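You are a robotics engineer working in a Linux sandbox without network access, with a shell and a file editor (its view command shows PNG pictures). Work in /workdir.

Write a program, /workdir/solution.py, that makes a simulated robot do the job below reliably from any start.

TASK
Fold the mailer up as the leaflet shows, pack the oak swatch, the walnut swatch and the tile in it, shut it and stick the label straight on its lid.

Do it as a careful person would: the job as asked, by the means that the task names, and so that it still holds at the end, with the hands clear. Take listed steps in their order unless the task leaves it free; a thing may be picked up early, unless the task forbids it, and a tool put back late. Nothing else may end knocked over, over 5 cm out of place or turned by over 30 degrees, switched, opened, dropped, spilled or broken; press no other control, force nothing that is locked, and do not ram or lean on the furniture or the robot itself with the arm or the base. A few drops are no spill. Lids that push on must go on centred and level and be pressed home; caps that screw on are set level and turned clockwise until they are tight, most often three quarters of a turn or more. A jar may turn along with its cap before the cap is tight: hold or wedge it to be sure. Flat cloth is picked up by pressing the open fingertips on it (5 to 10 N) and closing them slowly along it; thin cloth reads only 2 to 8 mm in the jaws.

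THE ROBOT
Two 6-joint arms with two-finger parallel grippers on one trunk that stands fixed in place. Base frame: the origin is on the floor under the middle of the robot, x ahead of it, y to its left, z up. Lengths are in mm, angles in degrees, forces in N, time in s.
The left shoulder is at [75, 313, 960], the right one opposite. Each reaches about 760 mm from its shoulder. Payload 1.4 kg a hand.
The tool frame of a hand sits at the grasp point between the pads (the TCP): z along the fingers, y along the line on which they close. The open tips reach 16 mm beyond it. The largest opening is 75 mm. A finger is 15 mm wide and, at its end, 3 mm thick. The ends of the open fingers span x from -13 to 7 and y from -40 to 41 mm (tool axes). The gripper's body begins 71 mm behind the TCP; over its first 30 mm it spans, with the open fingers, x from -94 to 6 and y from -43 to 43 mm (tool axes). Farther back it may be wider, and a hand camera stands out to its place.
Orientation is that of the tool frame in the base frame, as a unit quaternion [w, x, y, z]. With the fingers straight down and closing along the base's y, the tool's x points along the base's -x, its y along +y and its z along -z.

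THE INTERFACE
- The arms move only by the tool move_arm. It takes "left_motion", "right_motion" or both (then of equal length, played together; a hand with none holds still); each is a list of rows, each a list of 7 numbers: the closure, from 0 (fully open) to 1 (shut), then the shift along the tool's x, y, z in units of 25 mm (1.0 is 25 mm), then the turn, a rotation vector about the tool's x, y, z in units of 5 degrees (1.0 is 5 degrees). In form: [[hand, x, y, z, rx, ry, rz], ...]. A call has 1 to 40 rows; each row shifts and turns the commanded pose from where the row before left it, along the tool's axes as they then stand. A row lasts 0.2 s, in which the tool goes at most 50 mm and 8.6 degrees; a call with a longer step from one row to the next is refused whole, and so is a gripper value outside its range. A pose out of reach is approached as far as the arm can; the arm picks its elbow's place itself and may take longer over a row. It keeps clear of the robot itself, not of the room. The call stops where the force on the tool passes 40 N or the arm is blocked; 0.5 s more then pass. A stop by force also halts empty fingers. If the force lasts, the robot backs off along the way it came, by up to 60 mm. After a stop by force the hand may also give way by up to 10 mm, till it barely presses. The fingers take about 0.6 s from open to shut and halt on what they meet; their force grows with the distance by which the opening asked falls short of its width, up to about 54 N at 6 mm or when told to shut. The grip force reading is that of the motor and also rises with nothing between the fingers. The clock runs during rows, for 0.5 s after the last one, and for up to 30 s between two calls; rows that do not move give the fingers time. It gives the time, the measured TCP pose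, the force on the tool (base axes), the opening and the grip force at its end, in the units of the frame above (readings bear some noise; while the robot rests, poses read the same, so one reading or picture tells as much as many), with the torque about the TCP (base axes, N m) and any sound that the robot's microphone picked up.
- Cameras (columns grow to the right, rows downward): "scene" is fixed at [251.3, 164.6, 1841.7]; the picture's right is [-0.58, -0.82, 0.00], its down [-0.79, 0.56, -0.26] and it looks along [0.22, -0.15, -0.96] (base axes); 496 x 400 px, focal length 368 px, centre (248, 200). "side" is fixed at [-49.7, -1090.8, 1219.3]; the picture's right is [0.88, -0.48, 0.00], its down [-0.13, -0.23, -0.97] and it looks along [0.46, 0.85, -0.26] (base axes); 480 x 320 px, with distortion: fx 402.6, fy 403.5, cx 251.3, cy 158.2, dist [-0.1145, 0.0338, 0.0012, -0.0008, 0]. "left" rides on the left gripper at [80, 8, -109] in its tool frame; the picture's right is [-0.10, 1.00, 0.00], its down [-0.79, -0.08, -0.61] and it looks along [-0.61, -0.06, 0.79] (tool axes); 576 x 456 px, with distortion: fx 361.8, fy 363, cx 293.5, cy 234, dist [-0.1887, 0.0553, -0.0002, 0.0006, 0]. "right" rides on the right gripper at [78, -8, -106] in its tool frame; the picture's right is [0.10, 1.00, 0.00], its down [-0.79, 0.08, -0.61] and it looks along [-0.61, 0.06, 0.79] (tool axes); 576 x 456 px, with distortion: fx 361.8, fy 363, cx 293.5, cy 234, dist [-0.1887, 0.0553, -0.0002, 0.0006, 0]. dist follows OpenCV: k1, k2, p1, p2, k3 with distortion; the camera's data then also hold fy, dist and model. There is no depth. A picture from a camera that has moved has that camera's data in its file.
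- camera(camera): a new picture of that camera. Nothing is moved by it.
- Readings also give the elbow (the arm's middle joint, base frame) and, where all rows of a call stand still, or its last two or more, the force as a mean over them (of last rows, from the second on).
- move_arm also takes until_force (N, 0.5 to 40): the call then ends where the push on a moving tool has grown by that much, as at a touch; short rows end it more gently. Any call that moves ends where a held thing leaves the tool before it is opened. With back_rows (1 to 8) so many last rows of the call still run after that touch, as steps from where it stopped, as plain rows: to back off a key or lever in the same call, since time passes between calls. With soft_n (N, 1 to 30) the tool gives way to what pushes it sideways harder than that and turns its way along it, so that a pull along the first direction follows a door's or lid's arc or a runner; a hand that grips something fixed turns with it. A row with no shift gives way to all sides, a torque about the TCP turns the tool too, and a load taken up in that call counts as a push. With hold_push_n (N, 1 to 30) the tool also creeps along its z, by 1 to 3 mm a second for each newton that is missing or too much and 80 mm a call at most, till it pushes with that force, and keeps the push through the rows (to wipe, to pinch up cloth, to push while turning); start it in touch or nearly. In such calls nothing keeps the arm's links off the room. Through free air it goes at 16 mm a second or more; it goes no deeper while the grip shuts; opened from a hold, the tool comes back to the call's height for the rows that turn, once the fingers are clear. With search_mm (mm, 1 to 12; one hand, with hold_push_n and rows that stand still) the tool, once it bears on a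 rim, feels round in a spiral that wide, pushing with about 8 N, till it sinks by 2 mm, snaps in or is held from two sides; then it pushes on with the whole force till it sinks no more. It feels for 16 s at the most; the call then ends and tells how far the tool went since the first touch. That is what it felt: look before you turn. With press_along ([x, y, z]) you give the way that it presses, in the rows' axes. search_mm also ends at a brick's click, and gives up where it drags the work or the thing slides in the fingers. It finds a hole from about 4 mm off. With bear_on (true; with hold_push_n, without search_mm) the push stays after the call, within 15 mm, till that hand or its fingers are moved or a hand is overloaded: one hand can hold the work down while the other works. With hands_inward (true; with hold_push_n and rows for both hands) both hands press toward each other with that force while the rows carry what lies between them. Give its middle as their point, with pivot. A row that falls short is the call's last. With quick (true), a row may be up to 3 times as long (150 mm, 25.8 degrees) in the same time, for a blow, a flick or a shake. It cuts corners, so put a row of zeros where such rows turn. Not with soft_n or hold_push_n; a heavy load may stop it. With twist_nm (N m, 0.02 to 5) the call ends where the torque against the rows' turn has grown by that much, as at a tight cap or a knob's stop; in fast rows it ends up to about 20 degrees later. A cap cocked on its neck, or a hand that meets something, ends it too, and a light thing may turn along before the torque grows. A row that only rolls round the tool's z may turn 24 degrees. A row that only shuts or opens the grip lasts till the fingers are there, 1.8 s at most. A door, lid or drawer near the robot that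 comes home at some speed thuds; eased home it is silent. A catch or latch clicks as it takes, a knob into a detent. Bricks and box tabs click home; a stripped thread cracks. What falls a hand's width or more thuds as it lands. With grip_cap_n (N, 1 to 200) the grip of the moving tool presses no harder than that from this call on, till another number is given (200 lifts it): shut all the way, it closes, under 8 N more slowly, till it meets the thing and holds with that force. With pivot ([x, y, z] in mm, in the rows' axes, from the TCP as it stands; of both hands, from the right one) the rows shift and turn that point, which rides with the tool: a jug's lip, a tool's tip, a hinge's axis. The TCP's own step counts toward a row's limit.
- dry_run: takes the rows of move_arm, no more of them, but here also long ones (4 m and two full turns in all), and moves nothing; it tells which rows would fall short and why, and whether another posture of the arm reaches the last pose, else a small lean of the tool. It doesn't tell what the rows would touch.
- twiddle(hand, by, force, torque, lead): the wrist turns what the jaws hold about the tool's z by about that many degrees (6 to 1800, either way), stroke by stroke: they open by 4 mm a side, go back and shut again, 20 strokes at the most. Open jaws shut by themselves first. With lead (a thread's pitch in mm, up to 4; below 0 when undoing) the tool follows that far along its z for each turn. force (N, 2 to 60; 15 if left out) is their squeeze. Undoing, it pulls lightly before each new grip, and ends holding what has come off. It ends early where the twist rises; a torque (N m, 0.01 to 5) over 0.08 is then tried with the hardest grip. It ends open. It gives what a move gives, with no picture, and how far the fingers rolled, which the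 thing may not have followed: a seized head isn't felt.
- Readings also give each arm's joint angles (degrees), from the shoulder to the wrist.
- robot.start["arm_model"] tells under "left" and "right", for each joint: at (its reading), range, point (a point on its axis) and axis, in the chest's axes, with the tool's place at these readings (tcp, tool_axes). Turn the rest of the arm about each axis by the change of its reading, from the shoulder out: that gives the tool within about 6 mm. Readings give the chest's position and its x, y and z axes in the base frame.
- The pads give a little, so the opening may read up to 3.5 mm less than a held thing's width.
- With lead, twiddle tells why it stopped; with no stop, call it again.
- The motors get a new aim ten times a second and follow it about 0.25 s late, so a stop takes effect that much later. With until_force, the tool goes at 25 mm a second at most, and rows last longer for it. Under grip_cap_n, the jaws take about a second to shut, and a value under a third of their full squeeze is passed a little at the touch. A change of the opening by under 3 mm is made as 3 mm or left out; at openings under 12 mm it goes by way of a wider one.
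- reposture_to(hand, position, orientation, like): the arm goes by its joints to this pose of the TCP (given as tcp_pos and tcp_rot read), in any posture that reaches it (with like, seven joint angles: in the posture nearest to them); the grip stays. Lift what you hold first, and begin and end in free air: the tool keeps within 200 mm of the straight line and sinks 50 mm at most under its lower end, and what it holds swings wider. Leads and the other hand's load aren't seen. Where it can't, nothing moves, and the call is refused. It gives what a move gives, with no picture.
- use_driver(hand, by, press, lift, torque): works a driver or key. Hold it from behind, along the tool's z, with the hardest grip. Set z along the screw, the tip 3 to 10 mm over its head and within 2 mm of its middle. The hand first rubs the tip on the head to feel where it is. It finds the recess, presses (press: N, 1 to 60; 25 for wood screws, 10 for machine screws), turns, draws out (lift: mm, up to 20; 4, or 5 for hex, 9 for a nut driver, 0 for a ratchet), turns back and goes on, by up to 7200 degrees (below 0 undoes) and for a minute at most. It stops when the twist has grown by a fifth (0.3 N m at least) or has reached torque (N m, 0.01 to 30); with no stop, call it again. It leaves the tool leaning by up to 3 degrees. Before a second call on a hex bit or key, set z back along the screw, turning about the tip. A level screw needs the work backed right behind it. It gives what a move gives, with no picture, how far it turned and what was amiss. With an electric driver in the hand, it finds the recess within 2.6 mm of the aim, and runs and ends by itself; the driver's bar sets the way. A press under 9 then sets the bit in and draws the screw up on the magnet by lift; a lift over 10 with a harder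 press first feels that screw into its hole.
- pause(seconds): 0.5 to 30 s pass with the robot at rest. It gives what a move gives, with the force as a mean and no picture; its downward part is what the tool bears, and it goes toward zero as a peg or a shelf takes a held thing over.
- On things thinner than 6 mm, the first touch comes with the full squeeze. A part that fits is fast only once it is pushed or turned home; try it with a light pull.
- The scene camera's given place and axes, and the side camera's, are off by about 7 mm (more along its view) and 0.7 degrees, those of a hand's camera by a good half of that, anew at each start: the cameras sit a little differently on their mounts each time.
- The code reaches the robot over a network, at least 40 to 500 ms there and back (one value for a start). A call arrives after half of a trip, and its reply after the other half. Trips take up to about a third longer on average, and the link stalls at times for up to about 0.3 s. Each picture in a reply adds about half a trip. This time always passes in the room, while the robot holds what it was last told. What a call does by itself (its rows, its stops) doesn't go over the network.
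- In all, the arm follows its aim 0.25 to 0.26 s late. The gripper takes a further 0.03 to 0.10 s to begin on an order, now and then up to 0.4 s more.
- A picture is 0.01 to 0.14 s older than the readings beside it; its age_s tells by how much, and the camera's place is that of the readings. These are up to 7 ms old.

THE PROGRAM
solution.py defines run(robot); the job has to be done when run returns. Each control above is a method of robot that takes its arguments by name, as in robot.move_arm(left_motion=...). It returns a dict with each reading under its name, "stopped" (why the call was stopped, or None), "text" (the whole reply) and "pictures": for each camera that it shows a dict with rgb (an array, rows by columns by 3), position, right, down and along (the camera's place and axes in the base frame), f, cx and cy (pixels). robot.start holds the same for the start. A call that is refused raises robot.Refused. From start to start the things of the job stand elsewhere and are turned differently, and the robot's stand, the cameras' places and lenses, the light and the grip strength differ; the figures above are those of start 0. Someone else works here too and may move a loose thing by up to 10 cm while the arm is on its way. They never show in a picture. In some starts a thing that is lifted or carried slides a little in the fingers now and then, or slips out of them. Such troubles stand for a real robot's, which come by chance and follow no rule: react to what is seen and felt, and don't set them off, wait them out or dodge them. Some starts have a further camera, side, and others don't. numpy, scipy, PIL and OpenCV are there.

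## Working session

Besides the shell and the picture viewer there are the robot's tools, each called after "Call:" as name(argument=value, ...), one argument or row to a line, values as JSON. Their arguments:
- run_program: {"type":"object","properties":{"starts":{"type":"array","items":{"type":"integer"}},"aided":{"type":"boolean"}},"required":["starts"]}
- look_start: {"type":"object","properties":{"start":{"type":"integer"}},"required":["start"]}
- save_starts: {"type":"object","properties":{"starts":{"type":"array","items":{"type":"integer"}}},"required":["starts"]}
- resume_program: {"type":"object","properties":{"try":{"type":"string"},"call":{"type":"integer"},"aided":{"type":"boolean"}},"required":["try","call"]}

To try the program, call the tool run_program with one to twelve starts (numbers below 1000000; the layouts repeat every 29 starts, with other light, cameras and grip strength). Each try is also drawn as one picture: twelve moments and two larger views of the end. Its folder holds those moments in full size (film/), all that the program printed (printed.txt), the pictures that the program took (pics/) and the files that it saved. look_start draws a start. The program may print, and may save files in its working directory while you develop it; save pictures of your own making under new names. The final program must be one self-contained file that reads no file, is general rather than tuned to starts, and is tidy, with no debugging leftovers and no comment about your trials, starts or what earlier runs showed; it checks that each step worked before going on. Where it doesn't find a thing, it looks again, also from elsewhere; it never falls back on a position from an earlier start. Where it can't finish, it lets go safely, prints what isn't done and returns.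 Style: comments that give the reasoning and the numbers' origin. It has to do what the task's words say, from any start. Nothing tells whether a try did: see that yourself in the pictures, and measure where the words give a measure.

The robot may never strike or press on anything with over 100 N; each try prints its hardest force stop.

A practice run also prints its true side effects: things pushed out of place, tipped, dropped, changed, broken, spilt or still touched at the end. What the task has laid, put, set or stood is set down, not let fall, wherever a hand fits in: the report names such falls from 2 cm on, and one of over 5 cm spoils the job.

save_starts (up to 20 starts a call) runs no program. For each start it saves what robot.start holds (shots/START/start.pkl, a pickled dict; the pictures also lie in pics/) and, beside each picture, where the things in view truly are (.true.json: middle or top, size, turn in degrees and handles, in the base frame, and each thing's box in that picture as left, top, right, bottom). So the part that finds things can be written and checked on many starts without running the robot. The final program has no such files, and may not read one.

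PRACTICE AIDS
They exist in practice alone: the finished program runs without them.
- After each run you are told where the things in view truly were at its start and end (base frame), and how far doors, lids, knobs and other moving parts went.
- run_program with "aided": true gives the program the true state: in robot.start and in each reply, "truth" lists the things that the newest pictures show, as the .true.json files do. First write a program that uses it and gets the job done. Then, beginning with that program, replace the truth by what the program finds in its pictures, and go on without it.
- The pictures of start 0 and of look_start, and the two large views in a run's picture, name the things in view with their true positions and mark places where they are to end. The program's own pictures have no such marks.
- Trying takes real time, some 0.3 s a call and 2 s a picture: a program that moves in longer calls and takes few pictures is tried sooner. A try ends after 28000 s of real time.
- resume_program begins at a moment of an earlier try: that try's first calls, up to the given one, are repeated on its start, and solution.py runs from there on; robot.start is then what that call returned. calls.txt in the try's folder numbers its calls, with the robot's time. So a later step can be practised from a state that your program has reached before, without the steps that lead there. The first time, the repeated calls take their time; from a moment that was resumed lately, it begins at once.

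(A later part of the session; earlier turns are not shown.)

View /workdir/v/a.png

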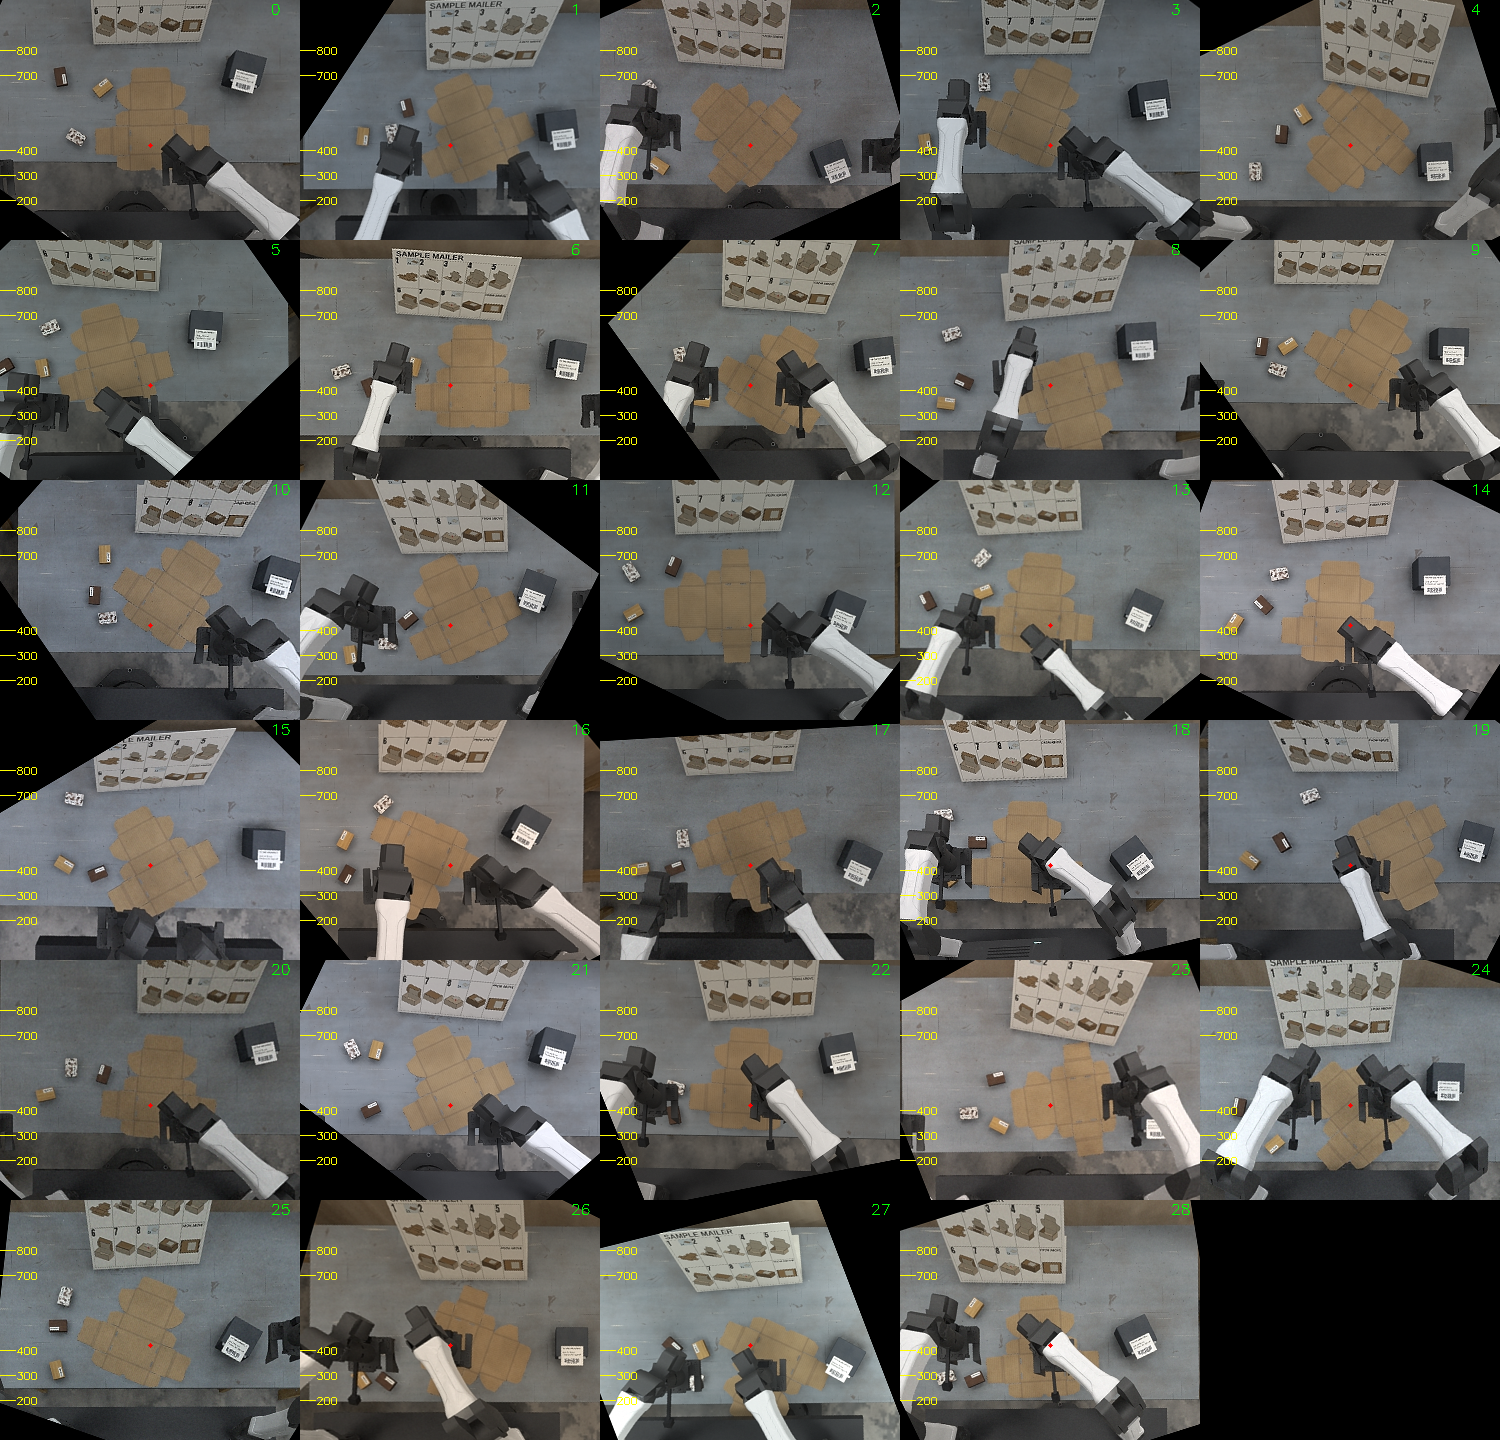

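```bash
cd /workdir && ls && cat lib0.py && cat e7.py && cat mont.py last.sh lg.sh
```

```text
avg.py
e1.py
e2.py
e3.py
e4.py
e5.py
e6.py
e7.py
kin.py
last.sh
lg.sh
lib0.py
mont.py
pics
runs
shots
solution.py
start0
v
import time, pickle, json
import numpy as np, cv2
from scipy.spatial.transform import Rotation as Rot
np.set_printoptions(precision=1, suppress=True, linewidth=170)
HANDS=('left','right')
def unit(v):
    v=np.asarray(v,float); return v/np.linalg.norm(v)
def rot(axis,deg): return Rot.from_rotvec(unit(axis)*np.radians(deg)).as_matrix()
def q2R(q): return Rot.from_quat([q[1],q[2],q[3],q[0]]).as_matrix()
def R2q(R):
    x,y,z,w=Rot.from_matrix(R).as_quat(); return [w,x,y,z]
def rv(R): return np.degrees(Rot.from_matrix(R).as_rotvec())
X,Y,Z=np.eye(3)
DOWN=np.diag([-1.,1,-1])
def frame(z,y):
    z=unit(z); y=unit(np.asarray(y,float)-z*np.dot(y,z)); return np.column_stack([np.cross(y,z),y,z])
def rays(cam,px):
    px=np.asarray(px,float).reshape(-1,2)
    K=np.array([[cam['f'],0,cam['cx']],[0,cam.get('fy',cam['f']),cam['cy']],[0,0,1]])
    n=cv2.undistortPointsIter(px[:,None],K,np.asarray(cam.get('dist',np.zeros(5)),float),None,None,(3,30,1e-9))[:,0]
    return n[:,:1]*cam['right']+n[:,1:]*cam['down']+cam['along']
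def onplane(cam,px,z):
    d=rays(cam,px); p=np.asarray(cam['position']); return p+d*((z-p[2])/d[:,2:])
def project(cam,P):
    P=np.asarray(P,float).reshape(-1,3)-cam['position']
    z=P@cam['along']; x=P@cam['right']/z; y=P@cam['down']/z
    k1,k2,p1,p2,k3=cam.get('dist',np.zeros(5)); r=x*x+y*y; s=1+r*(k1+r*(k2+r*k3))
    u=x*s+2*p1*x*y+p2*(r+2*x*x); v=y*s+p1*(r+2*y*y)+2*p2*x*y
    return np.column_stack([u*cam['f']+cam['cx'],v*cam.get('fy',cam['f'])+cam['cy']])
class Bot:
    def __init__(s,robot):
        s.r=robot; s.last=robot.start; s.log=[]
        s.cmd={h:s.pose(h) for h in HANDS}
        s.grip={h:float(np.clip(1-s.last[h+'_opening']/75,0,1)) for h in HANDS}
    def pose(s,h): return np.array(s.last[h+'_tcp_pos'],float),q2R(s.last[h+'_tcp_rot'])
    def force(s,h): return np.array(s.last[h+'_ft_force'],float)
    def send(s,paths,**kw):
        a={}
        for h,path in paths.items():
            p,R=s.cmd[h]; rows=[]
            for (p1,R1,g) in path:
                rows.append([float(g),*map(float,R.T@(p1-p)/25),*map(float,rv(R.T@R1)/5)]); p,R=p1,R1
            a[h+'_motion']=rows; s.cmd[h]=(p,R); s.grip[h]=g
        s.last=s.r.move_arm(**a,**kw); return s.last
    def go(s,step=40,turn=8,n=1,rest=0,kw={},**goals):
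        for h,g in goals.items():
            p,R=s.cmd[h]
            n=max(n,int(np.ceil(np.linalg.norm(np.array(g[0])-p)/step)),int(np.ceil(np.linalg.norm(rv(R.T@g[1]))/turn)))
        paths={}
        for h,g in goals.items():
            p,R=s.cmd[h]; w=rv(R.T@g[1]); gr=g[2] if len(g)>2 else s.grip[h]
            paths[h]=[(p+(np.array(g[0])-p)*min(1,k/n),R@Rot.from_rotvec(np.radians(w)*min(1,k/n)).as_matrix(),gr) for k in range(1,n+1+rest)]
        for i in range(0,n+rest,40):
            s.send({h:v[i:i+40] for h,v in paths.items()},**kw)
        return s.last
    def show(s,tag=''):
        for h in HANDS:
            p,R=s.pose(h); c,C=s.cmd[h]
            print(tag,h,'t',s.last['t'],'p',p,'err',p-c,'rerr',rv(R@C.T),'F',s.force(h),'open',s.last[h+'_opening'],'q',np.array(s.last[h+'_joint angles'])[[0,1,3,4,5,6]],s.last['stopped'])
LIM=np.array([[-148,173],[-88,118],[2,175],[-88,88],[2,178],[-118,118]],float)
def ik(h,p,R):
    """joint angles (6) or None; the sign of joints 1,5,6 is that of the right arm"""
    base=np.array([60,300. if h=='left' else -300.,960])
    W=np.asarray(p,float)-166.3*R[:,2]-44*R[:,0]-base
    a=np.arctan2(W[1],W[0]); e=np.array([np.cos(a),np.sin(a),0]); n=np.array([-e[1],e[0],0])
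    z=R[:,2]; u=z-n*(z@n)
    if np.linalg.norm(u)<1e-3: return None
    u=unit(u); w=np.cross(u,n)
    J=W-74*u; r=J@e-20; hh=J[2]; d=np.hypot(r,hh); L1,L2=264,np.hypot(245,60)
    if d>L1+L2-0.01 or d<20: return None
    A=np.arccos(np.clip((L1*L1+d*d-L2*L2)/(2*L1*d),-1,1)); B=np.arccos(np.clip((L1*L1+L2*L2-d*d)/(2*L1*L2),-1,1))
    q2=90-np.degrees(np.arctan2(hh,r)+A)
    q4=90+(90+np.degrees(np.arctan2(60,245))-np.degrees(B))
    q5=np.degrees(np.arctan2(-u[2],u@e))-q2-(q4-90)
    q5=(q5+180)%360-180
    q6=90-np.degrees(np.arctan2(z@n,z@u))
    y0=np.cross(z,-w); q7=np.degrees(np.arctan2(np.cross(-w,R[:,0])@z,-w@R[:,0]))
    q=np.array([np.degrees(a),q2,q4,q5,q6,q7])
    if h=='left': q[0]=-q[0]; q[4]=180-q[4]; q[5]=-q[5]
    return q
def margin(h,p,R):
    q=ik(h,p,R)
    if q is None: return -99
    return float(min((q-LIM[:,0]).min(),(LIM[:,1]-q).min(),q[2]-13.8))
def loadcam(path):
    c=json.load(open(path.replace('.png','.json')))
    c={k:(np.array(v,float) if isinstance(v,list) else v) for k,v in c.items()}
    c['rgb']=cv2.imread(path)[:,:,::-1].copy(); return c
def ortho(cam,o,u,v,w,h):
    g=np.stack(np.meshgrid(np.arange(w),np.arange(h)),-1).reshape(-1,2)
    P=np.asarray(o,float)+g[:,:1]*np.asarray(u,float)+g[:,1:]*np.asarray(v,float)
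    m=project(cam,P).reshape(h,w,2).astype(np.float32)
    return cv2.remap(cam['rgb'],m[...,0],m[...,1],cv2.INTER_CUBIC)
def T(az,tilt,roll=0): return rot(Z,az)@rot(Y,-tilt)@DOWN@rot(Z,roll)
def TT(fwd,side,yaw=0):
    """fingers down closing along base y, yawed, tipped forward by fwd and toward +y by side"""
    return rot(Z,yaw)@rot(X,side)@rot(Y,-fwd)@DOWN
SHORT={'mailer front wall':'F','mailer back wall':'B','mailer right front ear':'RFe','mailer left front ear':'LFe','mailer right back ear':'RBe','mailer left back ear':'LBe','mailer right outer wall':'Ro','mailer left outer wall':'Lo','mailer right wall top':'Rt','mailer left wall top':'Lt','mailer right inner wall':'Ri','mailer left inner wall':'Li','mailer lid':'lid','mailer tuck flap':'tuck','mailer right lid wing':'Rw','mailer left lid wing':'Lw'}
def things(r):
    t=r.get('truth',[])
    if isinstance(t,dict): t=t.get('things',[])
    return {x['name']:x for x in t}
def angles(r):
    t=things(r); m=t.get('mailer')
    return ' '.join('%s=%g'%(SHORT[n],x['now']) for n,x in sorted(t.items()) if n in SHORT)+(' | M %s %s %s'%(m['centre'],m['yaw'],m['tilt']) if m else '')
TIP=np.array([-3,0,16.])
def tip(p,R,g=1): return (np.asarray(p,float)-R@TIP,R,g)
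def show1(b,h,tag=''):
    p,R=b.pose(h); c,C=b.cmd[h]
    print(tag,h[0],'t',b.last['t'],'tip',p+R@TIP,'err',p+R@TIP-c-C@TIP,'rerr',rv(R@C.T),'F',b.force(h),'op',b.last[h+'_opening'],b.last['stopped'] or '',b.last.get('sound',''),angles(b.last))
LOG=[]
def log(*a):
    LOG.append(' '.join(str(x) for x in a)); open('log.txt','w').write('\n'.join(LOG)+'\n')
def show2(b,h,off,tag=''):
    p,R=b.pose(h); c,C=b.cmd[h]
    log(tag,h[0],'tip',p+R@off,'err',p+R@off-c-C@off,'F',b.force(h),'op',b.last[h+'_opening'],b.last['stopped'] or '',b.last.get('sound',''),angles(b.last))
def scoop(d,a,sgn,lean=0):
    """y = sgn*d ; returns R and the low finger's inner tip in tool axes"""
    d=unit(d); R=frame(-Z*np.cos(np.radians(a))+d*np.sin(np.radians(a)),sgn*d)@rot(Y,-lean)
    return R,np.array([-3,-sgn*37.5,16])
def path(b,h,pts,step=6,rest=0,**kw):
    rows=[]; p,R=b.cmd[h]
    for (p1,R1,g) in pts:
        w=rv(R.T@R1); n=max(1,int(np.ceil(np.linalg.norm(p1-p)/step)),int(np.ceil(np.linalg.norm(w)/8)))
        rows+=[(p+(p1-p)*k/n,R@Rot.from_rotvec(np.radians(w)*k/n).as_matrix(),g) for k in range(1,n+1)]; p,R=p1,R1
    rows+=[rows[-1]]*rest
    for i in range(0,len(rows),40): b.send({h:rows[i:i+40]},**kw)
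    return b.last
sind=lambda a:np.sin(np.radians(a)); cosd=lambda a:np.cos(np.radians(a))
def mframe(r):
    m=things(r)['mailer']; o=np.array(m['centre']); o[2]=740; M=rot(Z,m['yaw'])
    return (lambda u,v,z: o+M@[u,v,z]),M
REC=[]
_send=Bot.send
def _rec(s,paths,**kw):
    r=_send(s,paths,**kw)
    REC.append(dict(cmd={h:s.cmd[h] for h in HANDS},r={k:v for k,v in r.items() if k not in('pictures','text')}))
    pickle.dump(REC,open('rec.pkl','wb')); return r
Bot.send=_rec
def fk(h,q):
    """q: 6 readings. returns tcp, R, joint points, joint axes"""
    sg=-1 if h=='left' else 1
    P=np.array([[0,0,0],[20,0,0],[20,0,264],[265,0,324],[339,0,324],[339,0,324.]])+[60,-300*sg,960]
    A=np.array([Z*sg,Y,Y,Y,-Z*sg,X*sg]); p=P[5]+[166.3,0,-44]; R=np.array([[0,0,1],[0,1,0],[-1,0,0.]])
    d=np.asarray(q,float)-[0,0,90,0,90,0]
    for i in range(6):
        Q=Rot.from_rotvec(A[i]*np.radians(d[i])).as_matrix()
        P[i+1:]=P[i]+(P[i+1:]-P[i])@Q.T; A[i+1:]=A[i+1:]@Q.T; p=P[i]+Q@(p-P[i]); R=Q@R
    return p,R,P,A
def jac(h,q,pt=None):
    p,R,P,A=fk(h,q)
    if pt is not None: p=p+R@pt
    return np.vstack([np.cross(A,p-P).T,A.T])
KJ=np.array([80,80,80,12,12,12.])
def give(h,p,R,F,pt=TIP):
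    """command pose that makes the point pt press with F (on the world) when the tool is at p,R"""
    q=ik(h,p,R); J=jac(h,q,pt); dq=J[:3].T@np.asarray(F,float)/1000/KJ
    a,B,_,_=fk(h,q+np.degrees(dq)); return a,B
_send2=Bot.send
def _warn(s,paths,**kw):
    r=_send2(s,paths,**kw)
    for k,v in r.items():
        if 'reach' in k or k in('sound','sounds') : log('!!',k,v)
    if r['stopped']: log('!! stopped',r['stopped'])
    return r
Bot.send=_warn
def run(robot):
    b=Bot(robot)
    W,M=mframe(robot.start)
    rng=np.random.default_rng(1)
    b.go(left=([300,400,950],DOWN,1),right=([300,-400,950],DOWN,1))
    robot.camera(camera='scene')
    V=[]
    for h,s in (('right',1),('left',-1)):
        n=0
        while n<14:
            p=np.array([rng.uniform(340,520),-s*rng.uniform(-60,200),rng.uniform(800,880)])
            R=TT(rng.uniform(-10,30),s*rng.uniform(-20,35),s*rng.uniform(-10,100))
            if margin(h,p,R)<8: continue
            c=p+R@[79,0,-108]; a=R@[-.45,0,.89]; hit=c+a*(742-c[2])/a[2]
            if np.linalg.norm(hit-W(0,50,0))>130 or a[2]>-.6: continue
            q0=ik(h,*b.cmd[h])
            w=rv(b.cmd[h][1].T@R)
            if min(margin(h,b.cmd[h][0]*(1-t)+p*t,b.cmd[h][1]@Rot.from_rotvec(np.radians(w)*t).as_matrix()) for t in (.2,.4,.6,.8))<3: continue
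            b.go(**{h:(p,R,n%2)},rest=3); r=robot.camera(camera=h); n+=1
            V.append((h,{k:v for k,v in b.last.items() if k not in('pictures','text')},r['pictures'][h],b.cmd[h]))
        b.go(**{h:([300,-s*400,950],DOWN,1)})
    pickle.dump(V,open('views.pkl','wb'))
import sys,glob,os
from PIL import Image, ImageDraw
# usage: mont.py out cols scale files...
out,cols,sc=sys.argv[1],int(sys.argv[2]),float(sys.argv[3]); fs=sys.argv[4:]
ims=[Image.open(f).convert('RGB') for f in fs]
w=int(max(i.width for i in ims)*sc); h=int(max(i.height for i in ims)*sc)
M=Image.new('RGB',(w*cols,h*((len(ims)+cols-1)//cols)))
for k,(f,i) in enumerate(zip(fs,ims)):
    i=i.resize((int(i.width*sc),int(i.height*sc)),Image.LANCZOS); ImageDraw.Draw(i).text((3,3),os.path.basename(f),fill=(255,255,0))
    M.paste(i,(k%cols*w,k//cols*h))
M.save(out)
#!/bin/bash
ls -d /workdir/runs/* | sort | tail -1
#!/bin/bash
d=$(/workdir/last.sh); sed -E -e 's/ [A-Za-z]+=-?0( |$)/ /g;s/ [A-Za-z]+=-?0( |$)/ /g' $d/log.txt | cut -c1-${1:-200}; ls $d/pics/*.png | xargs -n1 basename | tr '\n' ' '; date
```

View /workdir/start0/pics/000_scene.png

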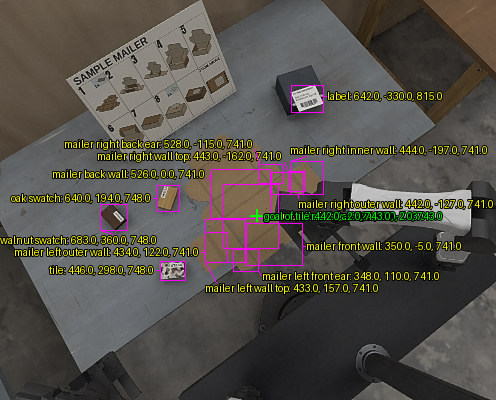

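```bash
cd /workdir && ls runs runs/012_start0/pics | head -80 && python3 mont.py v/a.png 4 0.6 $(ls runs/012_start0/pics/*right.png | head -9 | tail -8)
```

```text
runs:
003_start0
004_start0
005_start0
006_start0
007_start0
008_start0
009_start0
010_start0
011_start0
012_start0
012_start14
012_start22
012_start29

runs/012_start0/pics:
000_left.json
000_left.png
000_right.json
000_right.png
000_scene.json
000_scene.png
000_side.json
000_side.png
002_scene.json
002_scene.png
004_right.json
004_right.png
007_right.json
007_right.png
009_right.json
009_right.png
012_right.json
012_right.png
014_right.json
014_right.png
016_right.json
016_right.png
019_right.json
019_right.png
021_right.json
021_right.png
024_right.json
024_right.png
026_right.json
026_right.png
029_right.json
029_right.png
031_right.json
031_right.png
033_right.json
033_right.png
036_right.json
036_right.png
040_left.json
040_left.png
042_left.json
042_left.png
044_left.json
044_left.png
047_left.json
047_left.png
049_left.json
049_left.png
051_left.json
051_left.png
054_left.json
054_left.png
056_left.json
056_left.png
058_left.json
058_left.png
061_left.json
061_left.png
063_left.json
063_left.png
065_left.json
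065_left.png
068_left.json
068_left.png
```

View /workdir/v/a.png

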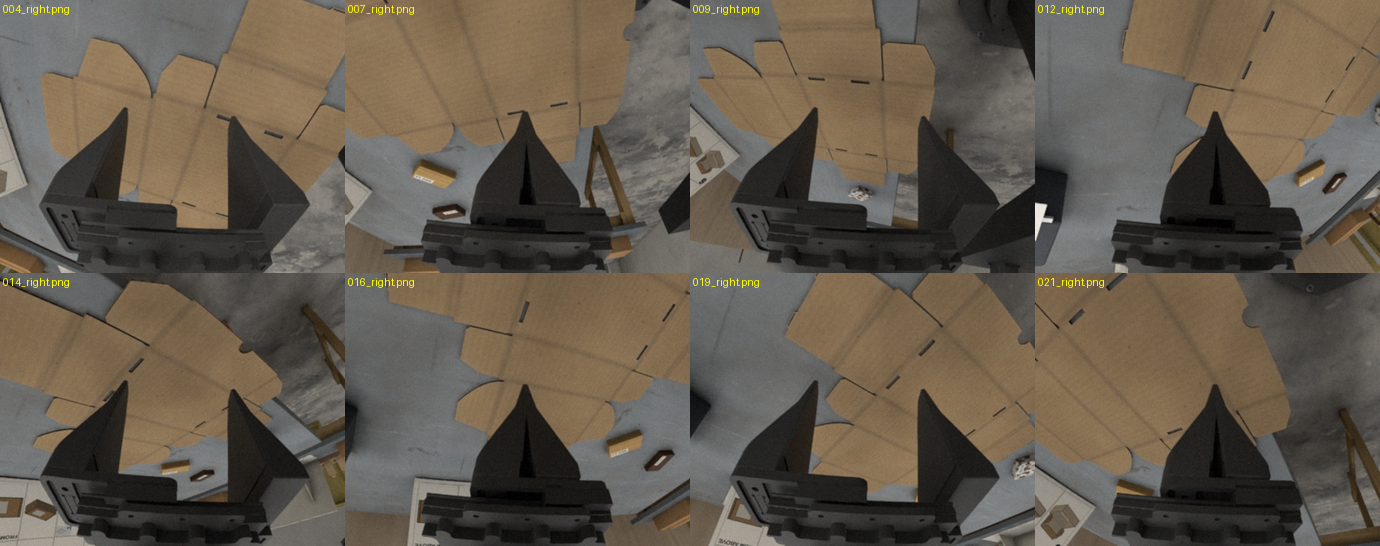

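```bash
cd /workdir && python3 - <<'E'
import pickle,numpy as np
V=pickle.load(open('runs/012_start0/views.pkl','rb'))
h,r,pic,cmd=V[0]
print({k:v for k,v in pic.items() if k!='rgb'})
print({k:v for k,v in r.items() if k!='truth'})
t=r['truth']
print(type(t), len(t))
import json
t=json.load(open('shots/0/pics/000_scene.true.json'))
for x in (t['things'] if isinstance(t,dict) else t):
    if not x['name'].startswith('mailer ') or 'inside' in x['name']: print(x)
print([k for k in t] if isinstance(t,dict) else '')
s=pickle.load(open('shots/0/start.pkl','rb')); print(s.keys())
E
cat avg.py | head -30
```

```text
{'position': array([ 508.9, -210.2,  949.5]), 'right': array([-0.9585, -0.2068, -0.1966]), 'down': array([-0.2844,  0.7478,  0.6   ]), 'along': array([ 0.023 ,  0.6309, -0.7755]), 'f': 361.8, 'cx': 293.5, 'cy': 234.0, 'fy': 363.0, 'dist': array([-0.1887,  0.0553, -0.0002,  0.0006,  0.    ]), 'model': 'radial', 'age_s': 0.045}
{'stopped': None, 't': 6.3, 'left_tcp_pos': [299.7, 401.3, 950.9], 'left_tcp_rot': [0.004, 0.0, 1.0, 0.001], 'left_ft_force': [0.5, 0.9, 0.3], 'left_mean force': [0.05, 0.18, 0.67], 'left_ft_torque': [-0.01, -0.01, -0.01], 'left_opening': 0.0, 'left_finger_force': 41.1, 'left_joint angles': [-19.6, 6.4, 0.0, 104.4, 68.8, 90.0, -19.6], 'left_elbow': [106.0, 317.1, 1222.0], 'right_tcp_pos': [512.9, -128.1, 845.1], 'right_tcp_rot': [-0.08, 0.743, -0.662, 0.058], 'right_ft_force': [-5.3, -2.8, 0.0], 'right_mean force': [-4.56, -2.54, -0.4], 'right_ft_torque': [0.06, -0.05, -0.02], 'right_opening': 75.0, 'right_finger_force': 0.1, 'right_joint angles': [26.6, 45.2, 0.0, 73.4, 50.4, 92.8, -70.2], 'right_elbow': [245.0, -207.0, 1146.0], "right joints allow a turn about the tool's z of": [190.0, -40.0], 'chest position': [0.0, -0.1, 959.9], 'chest axes':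 [[1.0, 0.0, 0.0], [0.0, 1.0, 0.0], [0.0, 0.0, 1.0]]}
<class 'list'> 16
{'name': 'mailer', 'centre': [438.0, -3.0, 741.0], 'size': [186.0, 113.0, 3.0], 'yaw': -88.0, 'tilt': 0, 'foot_top_z': [740.0, 743.0], 'box': [223, 184, 278, 248]}
{'name': 'oak swatch', 'centre': [640.0, 194.0, 748.0], 'size': [70.0, 45.0, 16.0], 'yaw': 129.0, 'tilt': 0, 'foot_top_z': [740.0, 756.0], 'box': [157, 185, 179, 211]}
{'name': 'mailer inside', 'top': [442.0, -2.0, 743.0], 'size': [142.0, 86.0], 'yaw': -88.0}
{'name': 'walnut swatch', 'centre': [683.0, 360.0, 748.0], 'size': [70.0, 45.0, 16.0], 'yaw': 10.0, 'tilt': 0, 'foot_top_z': [740.0, 756.0], 'box': [100, 204, 127, 230]}
{'name': 'tile', 'centre': [446.0, 298.0, 748.0], 'size': [70.0, 45.0, 16.0], 'yaw': 61.0, 'tilt': 0, 'foot_top_z': [740.0, 756.0], 'box': [160, 261, 185, 280]}
{'name': 'label', 'centre': [642.0, -330.0, 815.0], 'size': [80.0, 70.0, 0.0], 'yaw': -105.0, 'tilt': 0, 'foot_top_z': [815.0, 816.0], 'box': [291, 85, 323, 112]}
['time_s', 'things']
dict_keys(['stopped', 'text', 't', 'left_tcp_pos', 'left_tcp_rot', 'left_ft_force', 'left_ft_torque', 'left_opening', 'left_finger_force', 'left_joint angles', 'left_elbow', 'right_tcp_pos', 'right_tcp_rot', 'right_ft_force', 'right_ft_torque', 'right_opening', 'right_finger_force', 'right_joint angles', 'right_elbow', 'chest position', 'chest axes', 'pictures', 'arm_model'])
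from lib0 import *
S=3.0
def feat(im):
    f=im.astype(np.float32)+1; return np.clip((f[...,0]-f[...,2])/(f[...,0]+f[...,2])/0.3,0,1)
def get(s,M=None,sc=1):
  c=loadcam('shots/%d/pics/000_scene.png'%s)
  T={x['name']:x for x in json.load(open('shots/%d/pics/000_scene.true.json'%(s)))['things']}
  m=T['mailer']; o=np.array(m['centre']); R=rot(Z,m['yaw'])
  return ortho(c,o+R@[-260,320,2],R@[1/sc,0,0],R@[0,-1/sc,0],int(520*sc),int(480*sc))
ref=feat(get(25)); out=[]
for s in (25,2,4,6,9,10,11,15,21,23,12,3,0,14):
    im=get(s); W=np.eye(3,dtype=np.float32)
    mask=(cv2.erode((im.sum(2)>190).astype(np.uint8),np.ones((15,15))))
    try: cc,W=cv2.findTransformECC(ref,feat(im),W,cv2.MOTION_HOMOGRAPHY,(3,100,1e-6),mask,5)
    except Exception as e: print(s,'fail'); continue
    print(s,cc)
    K=np.diag([S,S,1]); big=cv2.warpPerspective(get(s,sc=S),K@W@np.linalg.inv(K),(int(520*S),int(480*S)),flags=cv2.INTER_LINEAR|cv2.WARP_INVERSE_MAP).astype(np.float32)
    big*=np.array([170,135,90])/big[900:1000,700:860].mean((0,1)); out.append(big)
A=np.median(out,0); np.save('v/avg.npy',A)
A=np.clip(A+1.0*(A-cv2.GaussianBlur(A,(0,0),6)),0,255).astype(np.uint8)
for x in range(-260,260,20):
    cv2.line(A,(int((x+260)*S),0),(int((x+260)*S),12),(255,255,0)); cv2.putText(A,str(x),(int((x+260)*S)-10,28),0,.4,(255,255,0))
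for y in range(-140,320,20):
    cv2.putText(A,'- '+str(y),(0,int((320-y)*S)+4),0,.4,(255,255,0))
cv2.imwrite('v/a.png',A[:,:,::-1])
```

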